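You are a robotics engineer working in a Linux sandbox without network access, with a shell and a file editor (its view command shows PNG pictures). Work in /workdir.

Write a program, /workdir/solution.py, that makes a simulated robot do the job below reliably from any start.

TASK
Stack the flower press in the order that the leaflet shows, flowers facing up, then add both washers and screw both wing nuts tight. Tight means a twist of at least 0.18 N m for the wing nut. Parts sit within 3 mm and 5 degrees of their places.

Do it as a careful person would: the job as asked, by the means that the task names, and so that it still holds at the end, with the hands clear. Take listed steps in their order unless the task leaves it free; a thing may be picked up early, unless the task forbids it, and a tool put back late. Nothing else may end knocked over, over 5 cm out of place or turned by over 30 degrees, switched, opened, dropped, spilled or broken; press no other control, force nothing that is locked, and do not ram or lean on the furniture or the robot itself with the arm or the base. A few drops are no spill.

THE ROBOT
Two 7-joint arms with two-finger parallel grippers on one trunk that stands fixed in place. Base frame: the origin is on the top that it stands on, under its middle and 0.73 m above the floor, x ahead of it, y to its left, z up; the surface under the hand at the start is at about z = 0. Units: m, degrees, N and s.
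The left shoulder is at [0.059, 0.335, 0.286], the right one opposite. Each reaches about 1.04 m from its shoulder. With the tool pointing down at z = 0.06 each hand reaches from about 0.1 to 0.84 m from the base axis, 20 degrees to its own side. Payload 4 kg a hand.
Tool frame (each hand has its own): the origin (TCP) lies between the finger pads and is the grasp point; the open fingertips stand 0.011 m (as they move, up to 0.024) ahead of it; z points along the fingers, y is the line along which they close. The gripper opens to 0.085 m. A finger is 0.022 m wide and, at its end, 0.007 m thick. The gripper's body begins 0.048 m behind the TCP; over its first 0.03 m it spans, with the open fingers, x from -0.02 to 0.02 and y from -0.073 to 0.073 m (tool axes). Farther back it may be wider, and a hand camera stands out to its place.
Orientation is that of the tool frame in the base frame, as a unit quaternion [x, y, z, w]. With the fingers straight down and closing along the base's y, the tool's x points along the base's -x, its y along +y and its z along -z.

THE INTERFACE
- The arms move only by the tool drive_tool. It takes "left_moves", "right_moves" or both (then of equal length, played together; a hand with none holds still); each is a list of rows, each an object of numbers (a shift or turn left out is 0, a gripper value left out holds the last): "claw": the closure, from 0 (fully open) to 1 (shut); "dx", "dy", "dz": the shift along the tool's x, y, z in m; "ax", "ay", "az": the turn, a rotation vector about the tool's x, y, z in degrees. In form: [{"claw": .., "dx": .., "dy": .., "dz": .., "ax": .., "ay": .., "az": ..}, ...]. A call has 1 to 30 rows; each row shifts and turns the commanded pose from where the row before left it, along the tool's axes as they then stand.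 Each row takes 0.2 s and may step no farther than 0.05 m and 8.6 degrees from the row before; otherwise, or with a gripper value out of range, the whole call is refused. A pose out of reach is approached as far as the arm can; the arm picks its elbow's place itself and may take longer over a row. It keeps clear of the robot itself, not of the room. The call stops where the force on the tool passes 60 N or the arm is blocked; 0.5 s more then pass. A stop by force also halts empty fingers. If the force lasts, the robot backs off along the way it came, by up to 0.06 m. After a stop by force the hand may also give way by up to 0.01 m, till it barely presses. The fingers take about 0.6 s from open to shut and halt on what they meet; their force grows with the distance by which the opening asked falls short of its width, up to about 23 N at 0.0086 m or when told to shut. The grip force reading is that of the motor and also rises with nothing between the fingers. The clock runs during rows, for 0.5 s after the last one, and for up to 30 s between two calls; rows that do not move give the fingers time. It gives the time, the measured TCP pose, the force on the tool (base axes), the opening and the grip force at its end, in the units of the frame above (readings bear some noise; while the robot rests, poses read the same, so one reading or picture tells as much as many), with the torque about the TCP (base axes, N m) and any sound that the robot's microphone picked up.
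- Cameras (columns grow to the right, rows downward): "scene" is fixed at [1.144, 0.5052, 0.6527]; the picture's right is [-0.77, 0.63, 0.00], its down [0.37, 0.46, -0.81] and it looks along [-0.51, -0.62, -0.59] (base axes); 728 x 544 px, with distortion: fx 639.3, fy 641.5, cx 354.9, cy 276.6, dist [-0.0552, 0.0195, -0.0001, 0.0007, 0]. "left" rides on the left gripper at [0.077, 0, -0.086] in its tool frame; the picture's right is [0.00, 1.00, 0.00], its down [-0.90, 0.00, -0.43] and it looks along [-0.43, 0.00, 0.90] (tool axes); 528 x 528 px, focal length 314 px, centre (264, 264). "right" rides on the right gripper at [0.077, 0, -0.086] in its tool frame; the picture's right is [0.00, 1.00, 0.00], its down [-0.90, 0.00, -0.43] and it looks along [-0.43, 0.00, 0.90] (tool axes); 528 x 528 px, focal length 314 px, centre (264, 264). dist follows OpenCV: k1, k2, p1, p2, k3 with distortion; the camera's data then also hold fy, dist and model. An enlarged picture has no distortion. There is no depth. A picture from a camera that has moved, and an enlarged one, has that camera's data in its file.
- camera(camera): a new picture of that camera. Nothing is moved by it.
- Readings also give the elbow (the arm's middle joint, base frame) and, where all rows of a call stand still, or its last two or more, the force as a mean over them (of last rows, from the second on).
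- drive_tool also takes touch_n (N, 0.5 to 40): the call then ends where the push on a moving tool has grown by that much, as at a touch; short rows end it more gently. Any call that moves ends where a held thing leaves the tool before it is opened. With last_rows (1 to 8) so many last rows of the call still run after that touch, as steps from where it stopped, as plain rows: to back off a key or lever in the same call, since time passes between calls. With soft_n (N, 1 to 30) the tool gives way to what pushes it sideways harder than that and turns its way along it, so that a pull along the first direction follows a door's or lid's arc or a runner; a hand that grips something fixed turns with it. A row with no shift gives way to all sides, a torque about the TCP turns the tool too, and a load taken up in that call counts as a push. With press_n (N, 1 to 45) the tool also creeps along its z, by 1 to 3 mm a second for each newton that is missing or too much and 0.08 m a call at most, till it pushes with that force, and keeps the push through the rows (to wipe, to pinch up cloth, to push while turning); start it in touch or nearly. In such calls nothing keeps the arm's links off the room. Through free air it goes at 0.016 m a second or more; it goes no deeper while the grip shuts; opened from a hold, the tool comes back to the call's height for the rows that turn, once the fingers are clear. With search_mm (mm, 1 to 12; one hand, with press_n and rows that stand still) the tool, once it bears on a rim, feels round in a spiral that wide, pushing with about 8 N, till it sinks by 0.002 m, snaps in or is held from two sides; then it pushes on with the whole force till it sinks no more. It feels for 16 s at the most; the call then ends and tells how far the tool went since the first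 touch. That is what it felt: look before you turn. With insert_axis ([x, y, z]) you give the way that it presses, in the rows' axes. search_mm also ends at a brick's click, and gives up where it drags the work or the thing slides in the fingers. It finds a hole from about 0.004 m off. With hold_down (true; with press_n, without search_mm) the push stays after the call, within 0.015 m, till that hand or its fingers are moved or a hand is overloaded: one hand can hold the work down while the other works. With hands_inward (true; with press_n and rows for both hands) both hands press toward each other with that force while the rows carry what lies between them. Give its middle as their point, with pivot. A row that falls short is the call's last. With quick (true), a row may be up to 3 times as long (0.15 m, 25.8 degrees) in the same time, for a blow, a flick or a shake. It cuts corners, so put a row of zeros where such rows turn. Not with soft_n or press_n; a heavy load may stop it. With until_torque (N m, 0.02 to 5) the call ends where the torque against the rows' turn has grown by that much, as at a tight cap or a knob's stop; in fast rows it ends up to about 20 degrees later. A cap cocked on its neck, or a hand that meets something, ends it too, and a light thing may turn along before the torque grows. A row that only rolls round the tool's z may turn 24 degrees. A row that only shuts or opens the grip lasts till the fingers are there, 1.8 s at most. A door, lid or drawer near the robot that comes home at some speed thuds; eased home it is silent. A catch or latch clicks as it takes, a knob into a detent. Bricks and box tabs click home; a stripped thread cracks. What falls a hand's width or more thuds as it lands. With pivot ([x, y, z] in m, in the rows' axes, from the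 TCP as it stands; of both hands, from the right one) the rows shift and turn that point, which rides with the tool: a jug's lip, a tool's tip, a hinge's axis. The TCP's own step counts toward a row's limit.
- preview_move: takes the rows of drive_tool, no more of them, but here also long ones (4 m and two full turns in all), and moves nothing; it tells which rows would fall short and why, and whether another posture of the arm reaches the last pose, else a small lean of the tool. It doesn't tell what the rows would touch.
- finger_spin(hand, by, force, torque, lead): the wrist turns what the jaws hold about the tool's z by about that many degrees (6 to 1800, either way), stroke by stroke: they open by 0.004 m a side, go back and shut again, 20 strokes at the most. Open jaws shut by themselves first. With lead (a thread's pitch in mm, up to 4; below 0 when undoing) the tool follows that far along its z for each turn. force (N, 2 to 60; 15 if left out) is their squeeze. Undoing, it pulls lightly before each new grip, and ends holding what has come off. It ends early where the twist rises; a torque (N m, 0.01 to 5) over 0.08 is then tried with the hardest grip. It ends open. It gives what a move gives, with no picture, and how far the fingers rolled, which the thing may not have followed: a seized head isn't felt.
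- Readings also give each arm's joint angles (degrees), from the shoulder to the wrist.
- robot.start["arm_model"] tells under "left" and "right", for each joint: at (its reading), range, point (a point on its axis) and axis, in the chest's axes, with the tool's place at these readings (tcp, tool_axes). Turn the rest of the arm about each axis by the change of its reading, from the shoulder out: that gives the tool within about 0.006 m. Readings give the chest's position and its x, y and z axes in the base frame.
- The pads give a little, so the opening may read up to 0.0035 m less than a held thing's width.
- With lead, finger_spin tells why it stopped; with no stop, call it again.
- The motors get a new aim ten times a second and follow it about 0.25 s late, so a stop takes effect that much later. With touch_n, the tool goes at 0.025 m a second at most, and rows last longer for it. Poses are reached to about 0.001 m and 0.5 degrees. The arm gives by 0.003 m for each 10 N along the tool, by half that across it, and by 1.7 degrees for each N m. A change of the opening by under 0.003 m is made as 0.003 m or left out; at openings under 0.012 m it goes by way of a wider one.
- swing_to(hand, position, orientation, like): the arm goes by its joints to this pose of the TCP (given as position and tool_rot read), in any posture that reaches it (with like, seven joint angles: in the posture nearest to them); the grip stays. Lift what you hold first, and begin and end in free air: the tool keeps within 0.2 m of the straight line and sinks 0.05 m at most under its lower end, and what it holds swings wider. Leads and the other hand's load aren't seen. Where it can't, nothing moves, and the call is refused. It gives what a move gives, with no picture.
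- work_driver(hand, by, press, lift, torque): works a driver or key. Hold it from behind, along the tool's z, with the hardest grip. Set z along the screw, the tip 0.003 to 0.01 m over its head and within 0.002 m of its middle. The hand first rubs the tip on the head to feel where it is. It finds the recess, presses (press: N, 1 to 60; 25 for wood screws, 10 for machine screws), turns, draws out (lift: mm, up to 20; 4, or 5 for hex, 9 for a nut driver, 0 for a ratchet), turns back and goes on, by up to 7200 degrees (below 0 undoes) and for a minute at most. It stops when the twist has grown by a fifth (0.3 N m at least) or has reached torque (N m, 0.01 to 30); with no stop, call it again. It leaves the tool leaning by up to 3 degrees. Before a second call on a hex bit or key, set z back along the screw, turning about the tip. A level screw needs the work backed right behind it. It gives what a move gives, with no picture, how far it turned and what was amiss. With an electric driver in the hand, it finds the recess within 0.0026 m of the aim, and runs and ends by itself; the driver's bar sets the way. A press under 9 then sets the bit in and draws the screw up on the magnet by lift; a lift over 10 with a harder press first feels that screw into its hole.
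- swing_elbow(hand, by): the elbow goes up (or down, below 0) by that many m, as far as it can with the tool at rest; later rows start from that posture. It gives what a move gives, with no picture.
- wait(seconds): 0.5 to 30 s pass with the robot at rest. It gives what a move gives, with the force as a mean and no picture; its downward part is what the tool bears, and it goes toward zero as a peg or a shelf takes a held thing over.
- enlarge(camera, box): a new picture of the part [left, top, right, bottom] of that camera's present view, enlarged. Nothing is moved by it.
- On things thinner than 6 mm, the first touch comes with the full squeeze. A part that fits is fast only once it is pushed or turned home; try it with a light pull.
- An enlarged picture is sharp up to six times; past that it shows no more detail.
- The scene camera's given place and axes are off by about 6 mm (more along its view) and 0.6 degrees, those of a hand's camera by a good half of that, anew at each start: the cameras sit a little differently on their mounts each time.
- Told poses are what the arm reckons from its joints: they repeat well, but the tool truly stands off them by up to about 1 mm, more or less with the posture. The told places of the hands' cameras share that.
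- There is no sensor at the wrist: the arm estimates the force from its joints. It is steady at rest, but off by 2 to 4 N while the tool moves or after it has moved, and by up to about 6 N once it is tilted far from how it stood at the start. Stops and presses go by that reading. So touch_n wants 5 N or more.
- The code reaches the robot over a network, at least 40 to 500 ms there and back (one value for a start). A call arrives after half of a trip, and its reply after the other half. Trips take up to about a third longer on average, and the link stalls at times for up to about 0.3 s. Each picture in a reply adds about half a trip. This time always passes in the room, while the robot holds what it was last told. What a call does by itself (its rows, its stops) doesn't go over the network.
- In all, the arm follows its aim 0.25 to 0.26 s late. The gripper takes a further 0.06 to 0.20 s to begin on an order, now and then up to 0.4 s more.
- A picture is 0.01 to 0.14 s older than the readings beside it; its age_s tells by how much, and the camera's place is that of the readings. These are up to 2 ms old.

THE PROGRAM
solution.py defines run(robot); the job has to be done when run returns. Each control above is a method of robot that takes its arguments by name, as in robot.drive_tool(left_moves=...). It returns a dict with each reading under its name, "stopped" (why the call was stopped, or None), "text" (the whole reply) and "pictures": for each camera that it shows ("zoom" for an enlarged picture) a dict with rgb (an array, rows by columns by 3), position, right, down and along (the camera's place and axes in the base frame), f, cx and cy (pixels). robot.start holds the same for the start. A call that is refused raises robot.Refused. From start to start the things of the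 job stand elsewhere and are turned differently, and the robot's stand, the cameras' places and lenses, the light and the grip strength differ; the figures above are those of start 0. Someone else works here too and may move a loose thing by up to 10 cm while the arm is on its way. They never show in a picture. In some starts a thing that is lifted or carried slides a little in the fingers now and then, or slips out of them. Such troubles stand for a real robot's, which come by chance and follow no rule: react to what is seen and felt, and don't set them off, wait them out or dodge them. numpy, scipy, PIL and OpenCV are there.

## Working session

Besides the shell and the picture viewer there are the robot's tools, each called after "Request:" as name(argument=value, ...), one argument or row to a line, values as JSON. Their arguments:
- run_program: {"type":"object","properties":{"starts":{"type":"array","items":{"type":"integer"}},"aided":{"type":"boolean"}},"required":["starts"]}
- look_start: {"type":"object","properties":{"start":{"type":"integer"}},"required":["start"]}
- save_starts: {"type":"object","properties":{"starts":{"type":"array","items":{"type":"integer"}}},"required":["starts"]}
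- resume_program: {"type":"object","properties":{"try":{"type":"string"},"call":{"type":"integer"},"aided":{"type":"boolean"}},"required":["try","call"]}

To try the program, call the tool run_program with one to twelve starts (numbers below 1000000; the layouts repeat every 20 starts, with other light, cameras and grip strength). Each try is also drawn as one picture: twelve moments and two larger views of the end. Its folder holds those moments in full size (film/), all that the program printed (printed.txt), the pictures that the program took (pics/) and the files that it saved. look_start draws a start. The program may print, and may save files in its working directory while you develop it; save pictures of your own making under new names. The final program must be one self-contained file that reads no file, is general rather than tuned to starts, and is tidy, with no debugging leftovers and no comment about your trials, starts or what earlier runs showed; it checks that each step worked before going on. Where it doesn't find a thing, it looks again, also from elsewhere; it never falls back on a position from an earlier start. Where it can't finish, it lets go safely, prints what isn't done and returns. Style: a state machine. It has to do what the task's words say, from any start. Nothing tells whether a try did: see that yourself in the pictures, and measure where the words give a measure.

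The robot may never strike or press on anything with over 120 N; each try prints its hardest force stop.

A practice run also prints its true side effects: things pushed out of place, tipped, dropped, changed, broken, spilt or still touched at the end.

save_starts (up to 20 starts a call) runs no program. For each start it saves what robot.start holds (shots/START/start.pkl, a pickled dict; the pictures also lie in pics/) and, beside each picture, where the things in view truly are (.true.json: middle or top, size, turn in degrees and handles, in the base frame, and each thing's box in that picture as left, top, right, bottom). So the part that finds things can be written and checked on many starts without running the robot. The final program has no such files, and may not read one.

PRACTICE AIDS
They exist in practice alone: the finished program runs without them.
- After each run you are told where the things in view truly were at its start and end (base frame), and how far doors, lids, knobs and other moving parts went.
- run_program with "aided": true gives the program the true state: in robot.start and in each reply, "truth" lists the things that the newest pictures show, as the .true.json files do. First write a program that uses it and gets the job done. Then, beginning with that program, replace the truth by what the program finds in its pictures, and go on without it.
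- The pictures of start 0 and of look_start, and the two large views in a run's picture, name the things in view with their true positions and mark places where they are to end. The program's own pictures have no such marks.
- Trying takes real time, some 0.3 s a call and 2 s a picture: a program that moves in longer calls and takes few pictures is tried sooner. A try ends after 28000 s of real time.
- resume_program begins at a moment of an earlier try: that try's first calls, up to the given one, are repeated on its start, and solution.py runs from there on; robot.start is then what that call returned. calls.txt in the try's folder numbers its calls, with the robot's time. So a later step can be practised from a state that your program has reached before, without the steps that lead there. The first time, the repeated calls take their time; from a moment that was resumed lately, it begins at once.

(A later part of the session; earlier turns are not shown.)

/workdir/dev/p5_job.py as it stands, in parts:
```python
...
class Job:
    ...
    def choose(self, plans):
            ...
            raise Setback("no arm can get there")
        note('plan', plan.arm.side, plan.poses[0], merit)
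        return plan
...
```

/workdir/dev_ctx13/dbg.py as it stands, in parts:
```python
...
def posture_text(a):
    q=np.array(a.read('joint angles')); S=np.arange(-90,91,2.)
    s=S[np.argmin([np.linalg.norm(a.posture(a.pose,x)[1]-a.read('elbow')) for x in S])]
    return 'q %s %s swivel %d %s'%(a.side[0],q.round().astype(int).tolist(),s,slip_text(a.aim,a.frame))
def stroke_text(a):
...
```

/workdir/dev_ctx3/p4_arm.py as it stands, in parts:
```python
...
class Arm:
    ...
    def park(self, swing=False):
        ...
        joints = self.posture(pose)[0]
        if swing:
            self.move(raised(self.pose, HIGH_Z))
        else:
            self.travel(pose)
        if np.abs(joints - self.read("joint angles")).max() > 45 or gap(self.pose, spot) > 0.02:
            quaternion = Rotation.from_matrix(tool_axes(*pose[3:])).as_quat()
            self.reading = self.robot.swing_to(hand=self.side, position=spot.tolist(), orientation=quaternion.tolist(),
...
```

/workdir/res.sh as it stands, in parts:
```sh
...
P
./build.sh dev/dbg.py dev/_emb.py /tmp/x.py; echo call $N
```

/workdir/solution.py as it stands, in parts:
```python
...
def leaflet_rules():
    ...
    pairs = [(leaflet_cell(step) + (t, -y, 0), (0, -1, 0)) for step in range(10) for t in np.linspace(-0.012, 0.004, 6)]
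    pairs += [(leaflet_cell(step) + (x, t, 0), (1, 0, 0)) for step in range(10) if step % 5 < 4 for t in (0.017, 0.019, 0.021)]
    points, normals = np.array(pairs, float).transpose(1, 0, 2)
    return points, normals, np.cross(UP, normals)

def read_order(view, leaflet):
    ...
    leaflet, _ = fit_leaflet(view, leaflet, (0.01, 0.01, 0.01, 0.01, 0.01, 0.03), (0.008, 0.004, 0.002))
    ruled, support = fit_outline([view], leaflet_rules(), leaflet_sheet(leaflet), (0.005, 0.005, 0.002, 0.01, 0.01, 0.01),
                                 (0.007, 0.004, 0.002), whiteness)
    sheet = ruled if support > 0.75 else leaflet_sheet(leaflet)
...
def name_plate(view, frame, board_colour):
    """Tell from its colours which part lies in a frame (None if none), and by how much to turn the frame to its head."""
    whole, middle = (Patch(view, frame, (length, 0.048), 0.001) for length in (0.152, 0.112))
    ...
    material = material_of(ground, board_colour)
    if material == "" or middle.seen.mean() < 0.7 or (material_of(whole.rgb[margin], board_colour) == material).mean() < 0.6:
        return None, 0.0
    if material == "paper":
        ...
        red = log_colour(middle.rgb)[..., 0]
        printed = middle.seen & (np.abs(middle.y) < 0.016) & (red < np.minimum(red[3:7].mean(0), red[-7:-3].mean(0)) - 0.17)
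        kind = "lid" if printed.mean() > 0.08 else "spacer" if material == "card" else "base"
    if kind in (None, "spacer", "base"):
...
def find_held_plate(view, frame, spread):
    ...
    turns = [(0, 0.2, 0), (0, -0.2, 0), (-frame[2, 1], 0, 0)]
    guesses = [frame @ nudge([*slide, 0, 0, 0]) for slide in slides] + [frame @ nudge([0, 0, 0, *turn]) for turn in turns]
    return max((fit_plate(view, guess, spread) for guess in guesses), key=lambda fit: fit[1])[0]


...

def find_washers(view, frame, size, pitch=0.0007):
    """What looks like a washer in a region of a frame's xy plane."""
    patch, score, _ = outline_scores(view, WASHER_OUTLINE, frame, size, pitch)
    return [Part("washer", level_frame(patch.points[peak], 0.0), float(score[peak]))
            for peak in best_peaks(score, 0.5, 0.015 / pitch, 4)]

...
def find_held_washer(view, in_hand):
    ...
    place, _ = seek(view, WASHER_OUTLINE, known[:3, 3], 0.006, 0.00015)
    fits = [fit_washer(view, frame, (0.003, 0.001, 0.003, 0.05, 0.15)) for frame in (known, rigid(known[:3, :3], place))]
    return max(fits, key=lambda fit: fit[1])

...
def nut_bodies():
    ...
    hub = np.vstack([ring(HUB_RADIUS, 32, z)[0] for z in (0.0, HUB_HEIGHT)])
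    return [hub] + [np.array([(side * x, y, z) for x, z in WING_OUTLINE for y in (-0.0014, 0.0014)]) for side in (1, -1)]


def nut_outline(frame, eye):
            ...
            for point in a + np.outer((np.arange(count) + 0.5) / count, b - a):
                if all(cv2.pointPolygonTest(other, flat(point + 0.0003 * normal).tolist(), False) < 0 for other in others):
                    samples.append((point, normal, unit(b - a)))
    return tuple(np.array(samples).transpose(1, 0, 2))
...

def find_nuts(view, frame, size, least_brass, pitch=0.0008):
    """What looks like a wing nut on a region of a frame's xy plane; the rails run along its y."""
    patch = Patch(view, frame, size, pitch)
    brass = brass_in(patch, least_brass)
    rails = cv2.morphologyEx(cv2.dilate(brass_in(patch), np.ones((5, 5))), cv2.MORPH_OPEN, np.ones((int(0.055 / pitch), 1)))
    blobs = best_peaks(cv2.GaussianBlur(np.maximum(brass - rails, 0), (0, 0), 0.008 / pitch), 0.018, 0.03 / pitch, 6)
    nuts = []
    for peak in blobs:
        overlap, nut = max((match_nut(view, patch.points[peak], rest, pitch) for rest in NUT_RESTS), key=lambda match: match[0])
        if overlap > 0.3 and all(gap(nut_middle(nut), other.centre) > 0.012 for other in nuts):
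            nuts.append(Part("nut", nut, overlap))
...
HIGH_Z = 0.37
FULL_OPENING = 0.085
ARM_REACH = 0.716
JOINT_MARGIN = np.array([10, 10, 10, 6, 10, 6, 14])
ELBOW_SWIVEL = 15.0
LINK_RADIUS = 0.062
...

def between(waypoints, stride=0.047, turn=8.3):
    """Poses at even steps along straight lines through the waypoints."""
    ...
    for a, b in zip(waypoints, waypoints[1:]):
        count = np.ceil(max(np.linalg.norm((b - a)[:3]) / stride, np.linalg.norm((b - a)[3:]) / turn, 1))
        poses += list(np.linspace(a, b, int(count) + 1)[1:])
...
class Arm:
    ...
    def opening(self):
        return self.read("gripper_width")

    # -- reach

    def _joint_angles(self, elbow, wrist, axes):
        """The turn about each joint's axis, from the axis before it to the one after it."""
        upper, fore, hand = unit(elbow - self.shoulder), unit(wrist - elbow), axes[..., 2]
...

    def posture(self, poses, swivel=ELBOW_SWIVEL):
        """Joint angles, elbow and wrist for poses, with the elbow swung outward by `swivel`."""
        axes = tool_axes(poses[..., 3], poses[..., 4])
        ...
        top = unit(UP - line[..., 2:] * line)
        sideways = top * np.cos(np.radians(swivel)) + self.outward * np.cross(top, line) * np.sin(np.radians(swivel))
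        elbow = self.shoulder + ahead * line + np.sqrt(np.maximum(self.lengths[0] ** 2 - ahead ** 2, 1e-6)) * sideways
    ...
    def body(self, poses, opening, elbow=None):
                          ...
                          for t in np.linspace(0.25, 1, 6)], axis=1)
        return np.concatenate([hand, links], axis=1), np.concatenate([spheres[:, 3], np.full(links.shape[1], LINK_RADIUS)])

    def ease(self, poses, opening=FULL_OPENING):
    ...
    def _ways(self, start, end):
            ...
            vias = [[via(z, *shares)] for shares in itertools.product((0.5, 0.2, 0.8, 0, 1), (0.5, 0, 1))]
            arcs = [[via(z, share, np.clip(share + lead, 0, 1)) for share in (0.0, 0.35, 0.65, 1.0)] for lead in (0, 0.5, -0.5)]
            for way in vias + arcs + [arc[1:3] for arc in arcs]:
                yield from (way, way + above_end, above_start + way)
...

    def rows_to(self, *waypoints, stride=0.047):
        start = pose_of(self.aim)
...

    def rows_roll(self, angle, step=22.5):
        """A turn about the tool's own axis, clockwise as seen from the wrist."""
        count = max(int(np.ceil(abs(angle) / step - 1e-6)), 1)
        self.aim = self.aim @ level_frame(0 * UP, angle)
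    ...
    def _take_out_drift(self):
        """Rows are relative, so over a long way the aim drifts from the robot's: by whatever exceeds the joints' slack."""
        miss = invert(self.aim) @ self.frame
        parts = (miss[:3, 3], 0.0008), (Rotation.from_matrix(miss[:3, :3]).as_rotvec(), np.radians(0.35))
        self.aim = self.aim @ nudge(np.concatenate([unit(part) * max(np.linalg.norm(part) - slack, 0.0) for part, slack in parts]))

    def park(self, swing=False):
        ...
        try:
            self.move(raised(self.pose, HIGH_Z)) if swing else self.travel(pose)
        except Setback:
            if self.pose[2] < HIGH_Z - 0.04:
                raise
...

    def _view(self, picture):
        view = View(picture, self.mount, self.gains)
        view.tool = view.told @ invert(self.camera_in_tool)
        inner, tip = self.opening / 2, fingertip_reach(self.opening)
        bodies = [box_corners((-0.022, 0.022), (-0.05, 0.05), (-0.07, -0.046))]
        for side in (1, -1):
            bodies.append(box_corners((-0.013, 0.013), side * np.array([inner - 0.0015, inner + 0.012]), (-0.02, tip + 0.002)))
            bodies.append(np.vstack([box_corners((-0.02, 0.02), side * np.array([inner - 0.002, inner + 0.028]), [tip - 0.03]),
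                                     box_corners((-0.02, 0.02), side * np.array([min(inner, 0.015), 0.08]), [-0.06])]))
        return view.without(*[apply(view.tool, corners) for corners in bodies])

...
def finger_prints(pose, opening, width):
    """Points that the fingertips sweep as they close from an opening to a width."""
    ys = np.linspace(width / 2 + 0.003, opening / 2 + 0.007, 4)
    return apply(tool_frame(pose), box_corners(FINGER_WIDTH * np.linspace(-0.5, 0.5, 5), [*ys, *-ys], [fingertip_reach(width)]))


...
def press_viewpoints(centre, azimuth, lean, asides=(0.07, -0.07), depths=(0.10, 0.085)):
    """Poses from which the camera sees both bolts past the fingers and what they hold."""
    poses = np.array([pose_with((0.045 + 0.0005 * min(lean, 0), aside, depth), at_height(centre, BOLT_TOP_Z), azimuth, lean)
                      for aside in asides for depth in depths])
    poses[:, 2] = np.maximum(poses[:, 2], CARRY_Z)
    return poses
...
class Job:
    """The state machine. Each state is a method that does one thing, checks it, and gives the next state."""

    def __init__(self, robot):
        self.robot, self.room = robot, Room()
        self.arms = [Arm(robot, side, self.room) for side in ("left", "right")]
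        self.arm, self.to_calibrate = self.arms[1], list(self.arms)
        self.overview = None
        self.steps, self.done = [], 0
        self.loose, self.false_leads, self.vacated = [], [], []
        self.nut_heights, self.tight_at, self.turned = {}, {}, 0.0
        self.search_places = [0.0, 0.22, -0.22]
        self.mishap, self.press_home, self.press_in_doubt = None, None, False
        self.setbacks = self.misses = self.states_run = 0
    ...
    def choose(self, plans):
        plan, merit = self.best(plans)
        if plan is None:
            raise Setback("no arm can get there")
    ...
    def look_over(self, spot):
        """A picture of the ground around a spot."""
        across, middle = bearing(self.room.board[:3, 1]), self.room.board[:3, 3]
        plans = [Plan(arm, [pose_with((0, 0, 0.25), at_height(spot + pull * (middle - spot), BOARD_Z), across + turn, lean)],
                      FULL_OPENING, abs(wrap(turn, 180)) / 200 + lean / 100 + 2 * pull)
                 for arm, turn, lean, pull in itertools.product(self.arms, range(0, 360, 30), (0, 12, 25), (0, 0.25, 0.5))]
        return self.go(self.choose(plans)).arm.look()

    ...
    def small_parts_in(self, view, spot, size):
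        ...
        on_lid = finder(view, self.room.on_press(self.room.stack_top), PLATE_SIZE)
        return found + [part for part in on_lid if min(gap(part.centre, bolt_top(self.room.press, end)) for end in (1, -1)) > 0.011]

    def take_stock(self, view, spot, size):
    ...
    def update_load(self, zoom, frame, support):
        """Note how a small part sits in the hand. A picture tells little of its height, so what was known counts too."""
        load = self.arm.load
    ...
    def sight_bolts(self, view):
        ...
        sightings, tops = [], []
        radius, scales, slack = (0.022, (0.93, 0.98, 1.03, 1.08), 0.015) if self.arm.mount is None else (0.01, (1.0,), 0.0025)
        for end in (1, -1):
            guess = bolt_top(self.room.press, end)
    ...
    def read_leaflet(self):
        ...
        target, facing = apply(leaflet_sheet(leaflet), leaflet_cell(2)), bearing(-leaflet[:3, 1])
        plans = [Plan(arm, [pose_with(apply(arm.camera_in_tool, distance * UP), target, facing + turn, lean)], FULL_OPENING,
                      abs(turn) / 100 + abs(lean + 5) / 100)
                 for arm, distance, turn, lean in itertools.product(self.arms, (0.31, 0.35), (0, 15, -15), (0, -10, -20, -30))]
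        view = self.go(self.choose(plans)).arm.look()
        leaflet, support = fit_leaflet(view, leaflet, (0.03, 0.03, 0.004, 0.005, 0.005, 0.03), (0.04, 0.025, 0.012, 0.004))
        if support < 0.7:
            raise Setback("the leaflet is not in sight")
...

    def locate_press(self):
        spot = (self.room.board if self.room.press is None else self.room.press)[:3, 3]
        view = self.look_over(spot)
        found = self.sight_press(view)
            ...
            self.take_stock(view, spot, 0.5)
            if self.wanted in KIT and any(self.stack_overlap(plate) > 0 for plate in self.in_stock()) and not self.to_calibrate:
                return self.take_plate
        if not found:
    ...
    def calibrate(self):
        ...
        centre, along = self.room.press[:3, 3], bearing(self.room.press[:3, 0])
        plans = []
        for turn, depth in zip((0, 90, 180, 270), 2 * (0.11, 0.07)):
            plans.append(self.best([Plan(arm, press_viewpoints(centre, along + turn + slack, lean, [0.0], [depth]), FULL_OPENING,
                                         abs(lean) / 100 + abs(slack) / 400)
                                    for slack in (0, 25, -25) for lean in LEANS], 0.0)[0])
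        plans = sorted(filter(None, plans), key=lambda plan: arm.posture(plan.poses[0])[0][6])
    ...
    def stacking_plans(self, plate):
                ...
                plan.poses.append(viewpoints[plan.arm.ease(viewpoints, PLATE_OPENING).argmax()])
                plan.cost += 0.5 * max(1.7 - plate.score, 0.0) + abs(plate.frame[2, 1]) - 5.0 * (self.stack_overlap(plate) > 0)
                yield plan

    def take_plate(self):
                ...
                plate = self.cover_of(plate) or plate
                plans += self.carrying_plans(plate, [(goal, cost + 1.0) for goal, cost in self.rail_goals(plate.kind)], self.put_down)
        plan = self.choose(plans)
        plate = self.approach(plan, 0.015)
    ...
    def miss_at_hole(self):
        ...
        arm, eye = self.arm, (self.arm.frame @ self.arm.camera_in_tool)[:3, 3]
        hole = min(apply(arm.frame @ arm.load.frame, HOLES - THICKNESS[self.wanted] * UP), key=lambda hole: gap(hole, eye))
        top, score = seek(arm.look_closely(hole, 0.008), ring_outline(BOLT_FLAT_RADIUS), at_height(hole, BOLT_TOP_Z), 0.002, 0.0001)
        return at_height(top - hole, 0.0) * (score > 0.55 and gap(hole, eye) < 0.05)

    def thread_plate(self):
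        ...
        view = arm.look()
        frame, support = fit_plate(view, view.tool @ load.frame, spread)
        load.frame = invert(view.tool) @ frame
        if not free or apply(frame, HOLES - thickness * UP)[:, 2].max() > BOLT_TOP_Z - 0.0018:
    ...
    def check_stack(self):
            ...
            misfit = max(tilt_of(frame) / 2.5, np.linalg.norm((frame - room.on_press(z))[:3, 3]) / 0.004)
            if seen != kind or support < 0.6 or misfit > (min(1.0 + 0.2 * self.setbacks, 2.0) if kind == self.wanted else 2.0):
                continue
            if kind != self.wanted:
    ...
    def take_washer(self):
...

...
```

```bash
cd /workdir && python3 - <<'EOF'
exec(open('dev/ed.py').read())
# ---- p3
sub(p3,'''    pairs += [(leaflet_cell(step) + (x, t, 0), (1, 0, 0)) for step in range(10) if step % 5 < 4 for t in (0.017, 0.019, 0.021)]
''','''    pairs += [(leaflet_cell(step) + (x, t, 0), (1, 0, 0))
              for step in range(10) if step % 5 < 4 for t in (0.017, 0.019, 0.021)]
''')
sub(p3,'''leaflet_sheet(leaflet), (0.005, 0.005, 0.002, 0.01, 0.01, 0.01),
                                 (0.007, 0.004, 0.002), whiteness)''','''leaflet_sheet(leaflet),
                                 (0.005, 0.005, 0.002, 0.01, 0.01, 0.01), (0.007, 0.004, 0.002), whiteness)''')
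sub(p3,'''Tell from its colours which part lies in a frame (None if none), and by how much to turn the frame to its head.''',
 '''Which part lies in a frame, by its colours (None if none), and by how much to turn the frame to its head.''')
sub(p3,'''    if material == "" or middle.seen.mean() < 0.7 or (material_of(whole.rgb[margin], board_colour) == material).mean() < 0.6:
''','''    if (material == "" or middle.seen.mean() < 0.7
            or (material_of(whole.rgb[margin], board_colour) == material).mean() < 0.6):
''')
sub(p3,'''        printed = middle.seen & (np.abs(middle.y) < 0.016) & (red < np.minimum(red[3:7].mean(0), red[-7:-3].mean(0)) - 0.17)
''','''        blank = np.minimum(red[3:7].mean(0), red[-7:-3].mean(0))
        printed = middle.seen & (np.abs(middle.y) < 0.016) & (red < blank - 0.17)
''')
sub(p3,'''    guesses = [frame @ nudge([*slide, 0, 0, 0]) for slide in slides] + [frame @ nudge([0, 0, 0, *turn]) for turn in turns]
''','''    guesses = [frame @ nudge([*slide, 0, 0, 0]) for slide in slides]
    guesses += [frame @ nudge([0, 0, 0, *turn]) for turn in turns]
''')
sub(p3,'''    fits = [fit_washer(view, frame, (0.003, 0.001, 0.003, 0.05, 0.15)) for frame in (known, rigid(known[:3, :3], place))]
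''','''    guesses = known, rigid(known[:3, :3], place)
    fits = [fit_washer(view, guess, (0.003, 0.001, 0.003, 0.05, 0.15)) for guess in guesses]
''')
sub(p3,'''    return [hub] + [np.array([(side * x, y, z) for x, z in WING_OUTLINE for y in (-0.0014, 0.0014)]) for side in (1, -1)]
''','''    wings = [np.array([(side * x, y, z) for x, z in WING_OUTLINE for y in (-0.0014, 0.0014)]) for side in (1, -1)]
    return [hub, *wings]
''')
sub(p3,'''                if all(cv2.pointPolygonTest(other, flat(point + 0.0003 * normal).tolist(), False) < 0 for other in others):
''','''                outside = flat(point + 0.0003 * normal).tolist()
                if all(cv2.pointPolygonTest(other, outside, False) < 0 for other in others):
''')
sub(p3,'''    rails = cv2.morphologyEx(cv2.dilate(brass_in(patch), np.ones((5, 5))), cv2.MORPH_OPEN, np.ones((int(0.055 / pitch), 1)))
''','''    strip = np.ones((int(0.055 / pitch), 1))
    rails = cv2.morphologyEx(cv2.dilate(brass_in(patch), np.ones((5, 5))), cv2.MORPH_OPEN, strip)
''')
sub(p3,'''        overlap, nut = max((match_nut(view, patch.points[peak], rest, pitch) for rest in NUT_RESTS), key=lambda match: match[0])
''','''        matches = [match_nut(view, patch.points[peak], rest, pitch) for rest in NUT_RESTS]
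        overlap, nut = max(matches, key=lambda match: match[0])
''')
# ---- p4
sub(p4,'''        return np.concatenate([hand, links], axis=1), np.concatenate([spheres[:, 3], np.full(links.shape[1], LINK_RADIUS)])
''','''        radii = np.concatenate([spheres[:, 3], np.full(links.shape[1], LINK_RADIUS)])
        return np.concatenate([hand, links], axis=1), radii
''')
sub(p4,'''for share in (0.0, 0.35, 0.65, 1.0)] for lead in (0, 0.5, -0.5)]''','''for share in (0.0, 0.35, 0.65, 1.0)]
                    for lead in (0, 0.5, -0.5)]''')
sub(p4,'''Rows are relative, so over a long way the aim drifts from the robot's: by whatever exceeds the joints' slack.''',
 '''Rows are relative, so over a long way the aim drifts from the robot's: by what exceeds the joints' slack.''')
sub(p4,'''        self.aim = self.aim @ nudge(np.concatenate([unit(part) * max(np.linalg.norm(part) - slack, 0.0) for part, slack in parts]))
''','''        drift = [unit(part) * max(np.linalg.norm(part) - slack, 0.0) for part, slack in parts]
        self.aim = self.aim @ nudge(np.concatenate(drift))
''')
sub(p4,'''        for side in (1, -1):
            bodies.append(box_corners((-0.013, 0.013), side * np.array([inner - 0.0015, inner + 0.012]), (-0.02, tip + 0.002)))
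            bodies.append(np.vstack([box_corners((-0.02, 0.02), side * np.array([inner - 0.002, inner + 0.028]), [tip - 0.03]),
                                     box_corners((-0.02, 0.02), side * np.array([min(inner, 0.015), 0.08]), [-0.06])]))
''','''        finger = box_corners((-0.013, 0.013), (inner - 0.0015, inner + 0.012), (-0.02, tip + 0.002))
        linkage = np.vstack([box_corners((-0.02, 0.02), (inner - 0.002, inner + 0.028), [tip - 0.03]),
                             box_corners((-0.02, 0.02), (min(inner, 0.015), 0.08), [-0.06])])
        bodies += [body * (1, side, 1) for side in (1, -1) for body in (finger, linkage)]
''')
sub(p4,'''    def _view(self, picture):
''','''    def _view(self, picture):
        """The view that a picture gives past the gripper."""
''')
sub(p4,'''        try:
            self.move(raised(self.pose, HIGH_Z)) if swing else self.travel(pose)
''','''        try:
            if swing:
                self.move(raised(self.pose, HIGH_Z))
            else:
                self.travel(pose)
''')
sub(p4,'''        return self.read("gripper_width")
''','''        return self.read("gripper_width")

    @property
    def opening_to_let_go(self):
        return min(self.opening + 0.014, FULL_OPENING)
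''')
# ---- p5
sub(p5,'''    return apply(tool_frame(pose), box_corners(FINGER_WIDTH * np.linspace(-0.5, 0.5, 5), [*ys, *-ys], [fingertip_reach(width)]))
''','''    return apply(tool_frame(pose), box_corners(xs, [*ys, *-ys], [fingertip_reach(width)]))
''')
sub(p5,'''    ys = np.linspace(width / 2 + 0.003, opening / 2 + 0.007, 4)
''','''    xs, ys = FINGER_WIDTH * np.linspace(-0.5, 0.5, 5), np.linspace(width / 2 + 0.003, opening / 2 + 0.007, 4)
''')
sub(p5,'''    poses = np.array([pose_with((0.045 + 0.0005 * min(lean, 0), aside, depth), at_height(centre, BOLT_TOP_Z), azimuth, lean)
                      for aside in asides for depth in depths])
''','''    x, middle = 0.045 + 0.0005 * min(lean, 0), at_height(centre, BOLT_TOP_Z)
    poses = np.array([pose_with((x, aside, depth), middle, azimuth, lean) for aside in asides for depth in depths])
''')
sub(p5,'''        across, middle = bearing(self.room.board[:3, 1]), self.room.board[:3, 3]
        plans = [Plan(arm, [pose_with((0, 0, 0.25), at_height(spot + pull * (middle - spot), BOARD_Z), across + turn, lean)],
                      FULL_OPENING, abs(wrap(turn, 180)) / 200 + lean / 100 + 2 * pull)
                 for arm, turn, lean, pull in itertools.product(self.arms, range(0, 360, 30), (0, 12, 25), (0, 0.25, 0.5))]
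''','''        across, middle, plans = bearing(self.room.board[:3, 1]), self.room.board[:3, 3], []
        for arm, turn, lean, pull in itertools.product(self.arms, range(0, 360, 30), (0, 12, 25), (0, 0.25, 0.5)):
            pose = pose_with((0, 0, 0.25), at_height(spot + pull * (middle - spot), BOARD_Z), across + turn, lean)
            plans.append(Plan(arm, [pose], FULL_OPENING, abs(wrap(turn, 180)) / 200 + lean / 100 + 2 * pull))
''')
sub(p5,'''        return found + [part for part in on_lid if min(gap(part.centre, bolt_top(self.room.press, end)) for end in (1, -1)) > 0.011]
''','''        bolts = [bolt_top(self.room.press, end) for end in (1, -1)]
        return found + [part for part in on_lid if min(gap(part.centre, bolt) for bolt in bolts) > 0.011]
''')
sub(p5,'''Note how a small part sits in the hand. A picture tells little of its height, so what was known counts too.''',
 '''Note how a small part sits in the hand. A picture tells little of height, so what was known counts too.''')
sub(p5,'''        radius, scales, slack = (0.022, (0.93, 0.98, 1.03, 1.08), 0.015) if self.arm.mount is None else (0.01, (1.0,), 0.0025)
''','''        if self.arm.mount is None:
            radius, scales, slack = 0.022, (0.93, 0.98, 1.03, 1.08), 0.015
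        else:
            radius, scales, slack = 0.01, (1.0,), 0.0025
''')
sub(p5,'''        plans = [Plan(arm, [pose_with(apply(arm.camera_in_tool, distance * UP), target, facing + turn, lean)], FULL_OPENING,
                      abs(turn) / 100 + abs(lean + 5) / 100)
                 for arm, distance, turn, lean in itertools.product(self.arms, (0.31, 0.35), (0, 15, -15), (0, -10, -20, -30))]
''','''        plans = []
        for arm, distance, turn, lean in itertools.product(self.arms, (0.31, 0.35), (0, 15, -15), (0, -10, -20, -30)):
            pose = pose_with(apply(arm.camera_in_tool, distance * UP), target, facing + turn, lean)
            plans.append(Plan(arm, [pose], FULL_OPENING, abs(turn) / 100 + abs(lean + 5) / 100))
''')
sub(p5,'''(0.03, 0.03, 0.004, 0.005, 0.005, 0.03), (0.04, 0.025, 0.012, 0.004))''','''(0.03, 0.03, 0.004, 0.005, 0.005, 0.03),
                                       (0.04, 0.025, 0.012, 0.004))''')
sub(p5,'''            if self.wanted in KIT and any(self.stack_overlap(plate) > 0 for plate in self.in_stock()) and not self.to_calibrate:
''','''            covered = self.wanted in KIT and any(self.stack_overlap(plate) > 0 for plate in self.in_stock())
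            if covered and not self.to_calibrate:
''')
sub(p5,'''    def locate_press(self):
''','''    def locate_press(self):
        """Find the press from above; a plate that has fallen across it is taken off first."""
''')
sub(p5,'''            plans.append(self.best([Plan(arm, press_viewpoints(centre, along + turn + slack, lean, [0.0], [depth]), FULL_OPENING,
                                         abs(lean) / 100 + abs(slack) / 400)
''','''            plans.append(self.best([Plan(arm, press_viewpoints(centre, along + turn + slack, lean, [0.0], [depth]),
                                         FULL_OPENING, abs(lean) / 100 + abs(slack) / 400)
''')
sub(p5,'''                plan.cost += 0.5 * max(1.7 - plate.score, 0.0) + abs(plate.frame[2, 1]) - 5.0 * (self.stack_overlap(plate) > 0)
''','''                plan.cost += 0.5 * max(1.7 - plate.score, 0.0) + abs(plate.frame[2, 1])
                plan.cost -= 5.0 * (self.stack_overlap(plate) > 0)
''')
sub(p5,'''                plans += self.carrying_plans(plate, [(goal, cost + 1.0) for goal, cost in self.rail_goals(plate.kind)], self.put_down)
''','''                goals = [(goal, cost + 1.0) for goal, cost in self.rail_goals(plate.kind)]
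                plans += self.carrying_plans(plate, goals, self.put_down)
''')
sub(p5,'''        hole = min(apply(arm.frame @ arm.load.frame, HOLES - THICKNESS[self.wanted] * UP), key=lambda hole: gap(hole, eye))
        top, score = seek(arm.look_closely(hole, 0.008), ring_outline(BOLT_FLAT_RADIUS), at_height(hole, BOLT_TOP_Z), 0.002, 0.0001)
''','''        hole = min(apply(arm.frame @ arm.load.frame, HOLES - THICKNESS[self.wanted] * UP), key=partial(gap, eye))
        zoom = arm.look_closely(hole, 0.008)
        top, score = seek(zoom, ring_outline(BOLT_FLAT_RADIUS), at_height(hole, BOLT_TOP_Z), 0.002, 0.0001)
''')
sub(p5,'''            if seen != kind or support < 0.6 or misfit > (min(1.0 + 0.2 * self.setbacks, 2.0) if kind == self.wanted else 2.0):
''','''            allowed = min(1.0 + 0.2 * self.setbacks, 2.0) if kind == self.wanted else 2.0
            if seen != kind or support < 0.6 or misfit > allowed:
''')
sub(p5,'''                room = room_at(finger_prints(pinch(washer.centre, 0.0, width, grip[3]) if bare else grip, WASHER_OPENING, width))
                room = np.where(floor > BOARD_Z, 1.0, room)
                cost = abs(lean - bare * CORNER_LEAN) / 60 + 2.0 * (room < 0.001).any() + np.maximum(1 - room / 0.008, 0).mean() * 4
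                yield Plan(arm, [over(grip), grip], WASHER_OPENING, cost + 5.0 * (at_bolt is None) - washer.score, washer, self.lift_washer)
        for arm, way, turn in itertools.product(self.arms, range(0, 360, 15), (90, -90)) if bare and floor == BOARD_Z else ():
''','''                stance = pinch(washer.centre, 0.0, width, grip[3]) if bare else grip
                room = np.where(floor > BOARD_Z, 1.0, room_at(finger_prints(stance, WASHER_OPENING, width)))
                cost = abs(lean - bare * CORNER_LEAN) / 60 + 5.0 * (at_bolt is None) - washer.score
                cost += 2.0 * (room < 0.001).any() + 4 * np.maximum(1 - room / 0.008, 0).mean()
                yield Plan(arm, [over(grip), grip], WASHER_OPENING, cost, washer, self.lift_washer)
        if not bare or floor != BOARD_Z:
            return
        for arm, way, turn in itertools.product(self.arms, range(0, 360, 15), (90, -90)):
''')
sub(p5,'''        washer = self.approach(self.choose([plan for part in self.in_stock() for plan in self.washer_plans(part)]), 0.015)
''','''        plans = [plan for part in self.in_stock() for plan in self.washer_plans(part)]
        washer = self.approach(self.choose(plans), 0.015)
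''')
sub(p5,'''        aim = arm.close_in(pose_with(load.frame[:3, 3], self.bolt + (WASHER_THICKNESS + 0.002) * UP, viewpoint[3], lean),
                           (0.008, 0.004, 0.0))
''','''        above = pose_with(load.frame[:3, 3], self.bolt + (WASHER_THICKNESS + 0.002) * UP, viewpoint[3], lean)
        aim = arm.close_in(above, (0.008, 0.004, 0.0))
''')
sub(p5,'''        place = at_height(self.bolt, self.seat + 0.0025)
        for azimuth, sweep in itertools.product(azimuths, sweeps) if arm.mount is not None and arm is not self.room.holder else ():
            poses = [pinch(place, 0.0, 2 * HUB_RADIUS, azimuth - turn) for turn in np.arange(0.0, sweep + 1, STROKE_STEP)]
''','''        if arm.mount is None or arm is self.room.holder:
            return
        place = at_height(self.bolt, self.seat + 0.0025)
        for azimuth, sweep in itertools.product(azimuths, sweeps):
            turns = np.arange(0.0, sweep + 1, STROKE_STEP)
            poses = [pinch(place, 0.0, 2 * HUB_RADIUS, azimuth - turn) for turn in turns]
''')
sub(p5,'''            yield Plan(arm, [raised(poses[0], NUT_VIEW_Z), *poses], NUT_OPENING, (180 - sweep) / 60 + max(wrist - 95, 0) / 150)
''','''            cost = (180 - sweep) / 60 + max(wrist - 95, 0) / 150
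            yield Plan(arm, [raised(poses[0], NUT_VIEW_Z), *poses], NUT_OPENING, cost)
''')
sub(p5,'''        self.go(self.choose([plan for arm in self.arms for plan in self.stroke_plans(arm, range(0, 360, 20), (180.0, 90.0))]))
''','''        plans = [plan for arm in self.arms for plan in self.stroke_plans(arm, range(0, 360, 20), (180.0, 90.0))]
        self.go(self.choose(plans))
''')
sub(p5,'''        room_to_stand = floor == BOARD_Z and min(room_at(landing).min(), board_margin(self.room.board, landing).min() - 0.008) > 0.008
''','''        landing_room = min(room_at(landing).min(), board_margin(self.room.board, landing).min() - 0.008)
        room_to_stand = floor == BOARD_Z and landing_room > 0.008
''')
sub(p5,'''            return Plan(arm, [over(grip), grip], opening, cost + 2.5 * tight.any() + 4 * tight.mean() - nut.score, nut, then)
''','''            cost += 2.5 * tight.any() + 4 * tight.mean() - nut.score
            return Plan(arm, [over(grip), grip], opening, cost, nut, then)
''')
sub(p5,'''                self.go(self.choose([Plan(arm, [np.array([*at_height(self.bolt, NUT_VIEW_Z), azimuth, 0.0])], NUT_OPENING)
                                     for azimuth in range(0, 360, 15) if np.abs(wrap(np.array(tried) - azimuth)).min() > 40]))
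''','''                poses = [np.array([*at_height(self.bolt, NUT_VIEW_Z), azimuth, 0.0])
                         for azimuth in range(0, 360, 15) if np.abs(wrap(np.array(tried) - azimuth)).min() > 40]
                self.go(self.choose([Plan(arm, [pose], NUT_OPENING) for pose in poses]))
''')
sub(p5,'''        return self.go(self.choose(self.stroke_plans(self.arm, (wings, wings + 180), (180.0, 135.0, 90.0, 45.0)))).poses[1:]
''','''        plans = self.stroke_plans(self.arm, (wings, wings + 180), (180.0, 135.0, 90.0, 45.0))
        return self.go(self.choose(plans)).poses[1:]
''')
sub(p5,'''        places, far_bolt = apply(room.on_press(room.stack_top), HOLDING_SPOTS * self.end), bolt_top(room.press, -self.end)
''','''        places = apply(room.on_press(room.stack_top), HOLDING_SPOTS * self.end)
        far_nut = at_height(bolt_top(room.press, -self.end), room.post_top)
''')
sub(p5,'''np.outer(np.linspace(-0.02, 0.024, 12), UP)) - far_bolt
                to_far_nut = np.maximum(np.hypot(*finger.T[:2]) - WING_RADIUS, finger[:, 2] + BOLT_TOP_Z - room.post_top).min()
''','''np.outer(np.linspace(-0.02, 0.024, 12), UP)) - far_nut
                to_far_nut = np.maximum(np.hypot(*finger.T[:2]) - WING_RADIUS, finger[:, 2]).min()
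''')
sub(p5,'''                    yield Plan(holder, [raised(pose, CARRY_Z + 0.015), pose], 0.0, 1.0 - min(widest, 1.0) + 3.0 * (widest < 0))
''','''                    cost = 1.0 - min(widest, 1.0) + 3.0 * (widest < 0)
                    yield Plan(holder, [raised(pose, CARRY_Z + 0.015), pose], 0.0, cost)
''')
sub(p5,'''        costs = 60 * np.maximum(0.042 - room, 0) + 2 * np.linalg.norm(spots - self.room.press[:3, 3], axis=1) + 1.0 * ~seen
''','''        from_press = np.linalg.norm(spots - self.room.press[:3, 3], axis=1)
        costs = 60 * np.maximum(0.042 - room, 0) + 2 * from_press + 1.0 * ~seen
''')
sub(p5,'''costs[k]) for k in np.argsort(costs)[:60:3] for turn in range(0, 360, 45)]''','''costs[k])
                for k in np.argsort(costs)[:60:3] for turn in range(0, 360, 45)]''')
sub(p5,'''        along = bearing(self.room.press[:3, 0])
        if self.wanted == "nut":
            self.go_over_nut()
            return self.screw_nut
        if self.wanted == "washer":
            self.go(self.choose([Plan(arm, bolt_poses(self.bolt, 0.02 * UP, azimuth, lean)[:1], FULL_OPENING, abs(lean) / 60)
                                 for arm, azimuth, lean in itertools.product(self.arms, range(0, 360, 30), LEANS) if arm.mount is not None]))
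            return self.check_washer
        middle = at_height(self.room.press[:3, 3], BOLT_TOP_Z)
        self.go(self.choose([Plan(arm, [pose_with((0.02, 0.0, 0.085), middle, along + turn, lean)], FULL_OPENING, abs(lean) / 60)
                             for arm, turn, lean in itertools.product(self.arms, range(0, 360, 45), LEANS) if arm.mount is not None]))
        return self.check_stack
''','''        if self.wanted == "nut":
            self.go_over_nut()
            return self.screw_nut
        if self.wanted == "washer":
            poses = [bolt_poses(self.bolt, 0.02 * UP, azimuth, lean)[0]
                     for azimuth in range(0, 360, 30) for lean in LEANS]
        else:
            middle, along = at_height(self.room.press[:3, 3], BOLT_TOP_Z), bearing(self.room.press[:3, 0])
            poses = [pose_with((0.02, 0.0, 0.085), middle, along + turn, lean)
                     for turn in range(0, 360, 45) for lean in LEANS]
        self.go(self.choose([Plan(arm, [pose], FULL_OPENING, abs(pose[4]) / 60)
                             for arm in self.arms if arm.mount is not None for pose in poses]))
        return self.check_washer if self.wanted == "washer" else self.check_stack
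''')
sub(p5,'''            if kind != self.wanted or arm.mount is None or self.setbacks % 3 == 0 or kind == "nut" and arm.opening > HUB_WIDTHS[1]:
''','''            by_the_wings = kind == "nut" and arm.opening > HUB_WIDTHS[1]
            if kind != self.wanted or arm.mount is None or self.setbacks % 3 == 0 or by_the_wings:
''')
sub(p5,'min(self.arm.opening + 0.014, FULL_OPENING)','self.arm.opening_to_let_go')
sub(p5,'min(arm.opening + 0.014, FULL_OPENING)','arm.opening_to_let_go',2)
sub(p5,'''    """The state machine. Each state is a method that does one thing, checks it, and gives the next state."""
''','''    """The state machine. Each state is a method that does one thing, checks it, and gives the next state.

    next_step starts one of these chains, each of which leads back to it:
        getting ready   find_workplace > read_leaflet, locate_press > calibrate, search
        a plate         take_plate > thread_plate > check_stack
        a washer        take_washer (> drag_washer) > lift_washer > thread_washer > check_washer
        a nut           take_nut (> stand_nut or shift_nut) > lift_nut > start_nut > screw_nut
                        > check_press > hold_press > tighten_nut > check_nut
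        tidying         put_down, straighten_press
    A setback leads to recover and revisit_press. The last state is finish.
    """
''')
EOF
python3 final.py; awk 'length>120{print FILENAME":"FNR": "$0}' solution.py; cat > /tmp/lint.py <<'EOF'
import ast,re,builtins,symtable,collections
s=open('/workdir/solution.py').read(); t=ast.parse(s)
loads=collections.Counter(n.id for n in ast.walk(t) if isinstance(n,ast.Name) and isinstance(n.ctx,ast.Load))
attrs=collections.Counter(n.attr for n in ast.walk(t) if isinstance(n,ast.Attribute) and isinstance(n.ctx,ast.Load))
top=symtable.symtable(s,'s','exec'); G={x.get_name() for x in top.get_symbols() if x.is_assigned() or x.is_imported()}
print('unused globals',[g for g in G if not loads[g]])
def walk(tb):
    for x in tb.get_symbols():
        if x.is_global() and x.get_name() not in G and not hasattr(builtins,x.get_name()): print('undefined',x.get_name(),'in',tb.get_name())
    for c in tb.get_children(): walk(c)
walk(top)
defined=set()
for c in [n for n in t.body if isinstance(n,ast.ClassDef)]:
    for f in c.body:
        if isinstance(f,ast.FunctionDef):
            defined.add(f.name)
            if not attrs[f.name] and f.name!='__init__': print('unused method',c.name,f.name)
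        if isinstance(f,ast.AnnAssign): defined.add(f.target.id)
stored={n.attr for n in ast.walk(t) if isinstance(n,ast.Attribute) and isinstance(n.ctx,ast.Store)}
print('unread attrs',[a for a in stored if not attrs[a]])
print('unknown attrs',{n.attr for n in ast.walk(t) if isinstance(n,ast.Attribute) and isinstance(n.value,ast.Name) and n.value.id in('self','arm','holder','plan','load') and n.attr not in stored|defined})
for f in [n for n in ast.walk(t) if isinstance(n,ast.FunctionDef)]:
    L={n.id for n in ast.walk(f) if isinstance(n,ast.Name) and isinstance(n.ctx,ast.Load)}
    S={n.id for n in ast.walk(f) if isinstance(n,ast.Name) and isinstance(n.ctx,ast.Store)}|{a.arg for a in f.args.args}
    if S-L-{'_','self'}: print('unused local',f.name,S-L-{'_','self'})
    for k,a in enumerate(f.args.args[len(f.args.args)-len(f.args.defaults):],len(f.args.args)-len(f.args.defaults)):
        off=1 if f.args.args[0].arg=='self' else 0
        calls=[c for c in ast.walk(t) if isinstance(c,ast.Call) and (getattr(c.func,'id',None)==f.name or getattr(c.func,'attr',None)==f.name)]
        if f.name!='__init__' and not any(len(c.args)>k-off or any(w.arg==a.arg for w in c.keywords) for c in calls): print('default never overridden',f.name,a.arg)
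EOF
python3 /tmp/lint.py; grep -n -i -E "trial|debug|truth|start [0-9]|earlier run|open\(|pickle|imwrite" solution.py | grep -v rows_open
```

```text
unused globals ['run']
unread attrs []
unknown attrs {'PITCH'}
default never overridden find_washers pitch
default never overridden find_nuts pitch
default never overridden between turn
default never overridden posture swivel
default never overridden rows_roll step
unused local choose {'merit'}
```

```bash
cd /workdir && python3 - <<'EOF'
exec(open('dev/ed.py').read())
sub(p3,'''def find_washers(view, frame, size, pitch=0.0007):
    """What looks like a washer in a region of a frame's xy plane."""
    patch, score, _ = outline_scores(view, WASHER_OUTLINE, frame, size, pitch)
''','''def find_washers(view, frame, size):
    """What looks like a washer in a region of a frame's xy plane."""
    patch, score, _ = outline_scores(view, WASHER_OUTLINE, frame, size, 0.0007)
''')
sub(p3,'0.015 / pitch, 4)','0.015 / patch.pitch, 4)')
sub(p3,'''least_brass, pitch=0.0008):
    """What looks like a wing nut on a region of a frame's xy plane; the rails run along its y."""
''','''least_brass):
    """What looks like a wing nut on a region of a frame's xy plane; the rails run along its y."""
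    pitch = 0.0008
''')
sub(p4,'def between(waypoints, stride=0.047, turn=8.3):','def between(waypoints, stride=ROW_SHIFT):')
sub(p4,'[3:]) / turn, 1))','[3:]) / ROW_TURN, 1))')
sub(p4,'*waypoints, stride=0.047):','*waypoints, stride=ROW_SHIFT):')
sub(p4,'def rows_roll(self, angle, step=22.5):','def rows_roll(self, angle):')
sub(p4,'abs(angle) / step - 1e-6','abs(angle) / ROW_ROLL - 1e-6')
sub(p4,'FULL_OPENING = 0.085\n','FULL_OPENING = 0.085\nROW_SHIFT, ROW_TURN, ROW_ROLL = 0.047, 8.3, 22.5\n')
sub(p4,'''    def posture(self, poses, swivel=ELBOW_SWIVEL):
        """Joint angles, elbow and wrist for poses, with the elbow swung outward by `swivel`."""''','''    def posture(self, poses):
        """Joint angles, elbow and wrist for poses, with the elbow up and swung a little outward."""''')
sub(p4,'np.radians(swivel)','ELBOW_SWIVEL',2)
sub(p4,'ELBOW_SWIVEL = 15.0','ELBOW_SWIVEL = np.radians(15.0)')
sub(p5,'''        plan, merit = self.best(plans)
''','''        plan, _ = self.best(plans)
''')
sub(p5,"plan.poses[0], merit)","plan.poses[0], _)")
sub(p5,'''        frame, support = fit_plate(view, view.tool @ load.frame, spread)
        note('entered', slip_text(view.tool @ load.frame, frame), support)''','''        frame, _ = fit_plate(view, view.tool @ load.frame, spread)
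        note('entered', slip_text(view.tool @ load.frame, frame), _)''')
sub('dev/dbg.py','''    q=np.array(a.read('joint angles')); S=np.arange(-90,91,2.)
    s=S[np.argmin([np.linalg.norm(a.posture(a.pose,x)[1]-a.read('elbow')) for x in S])]
    return 'q %s %s swivel %d %s'%(a.side[0],q.round().astype(int).tolist(),s,slip_text(a.aim,a.frame))''','''    q=np.array(a.read('joint angles'))
    return 'q %s %s %s'%(a.side[0],q.round().astype(int).tolist(),slip_text(a.aim,a.frame))''')
EOF
python3 final.py && python3 /tmp/lint.py && cp solution.py final_v1.py && ./build.sh dev/dbg.py && rm -rf dev_ctx14 && cp -r dev dev_ctx14
```

```text
unused globals ['run']
unread attrs []
unknown attrs {'PITCH'}
```

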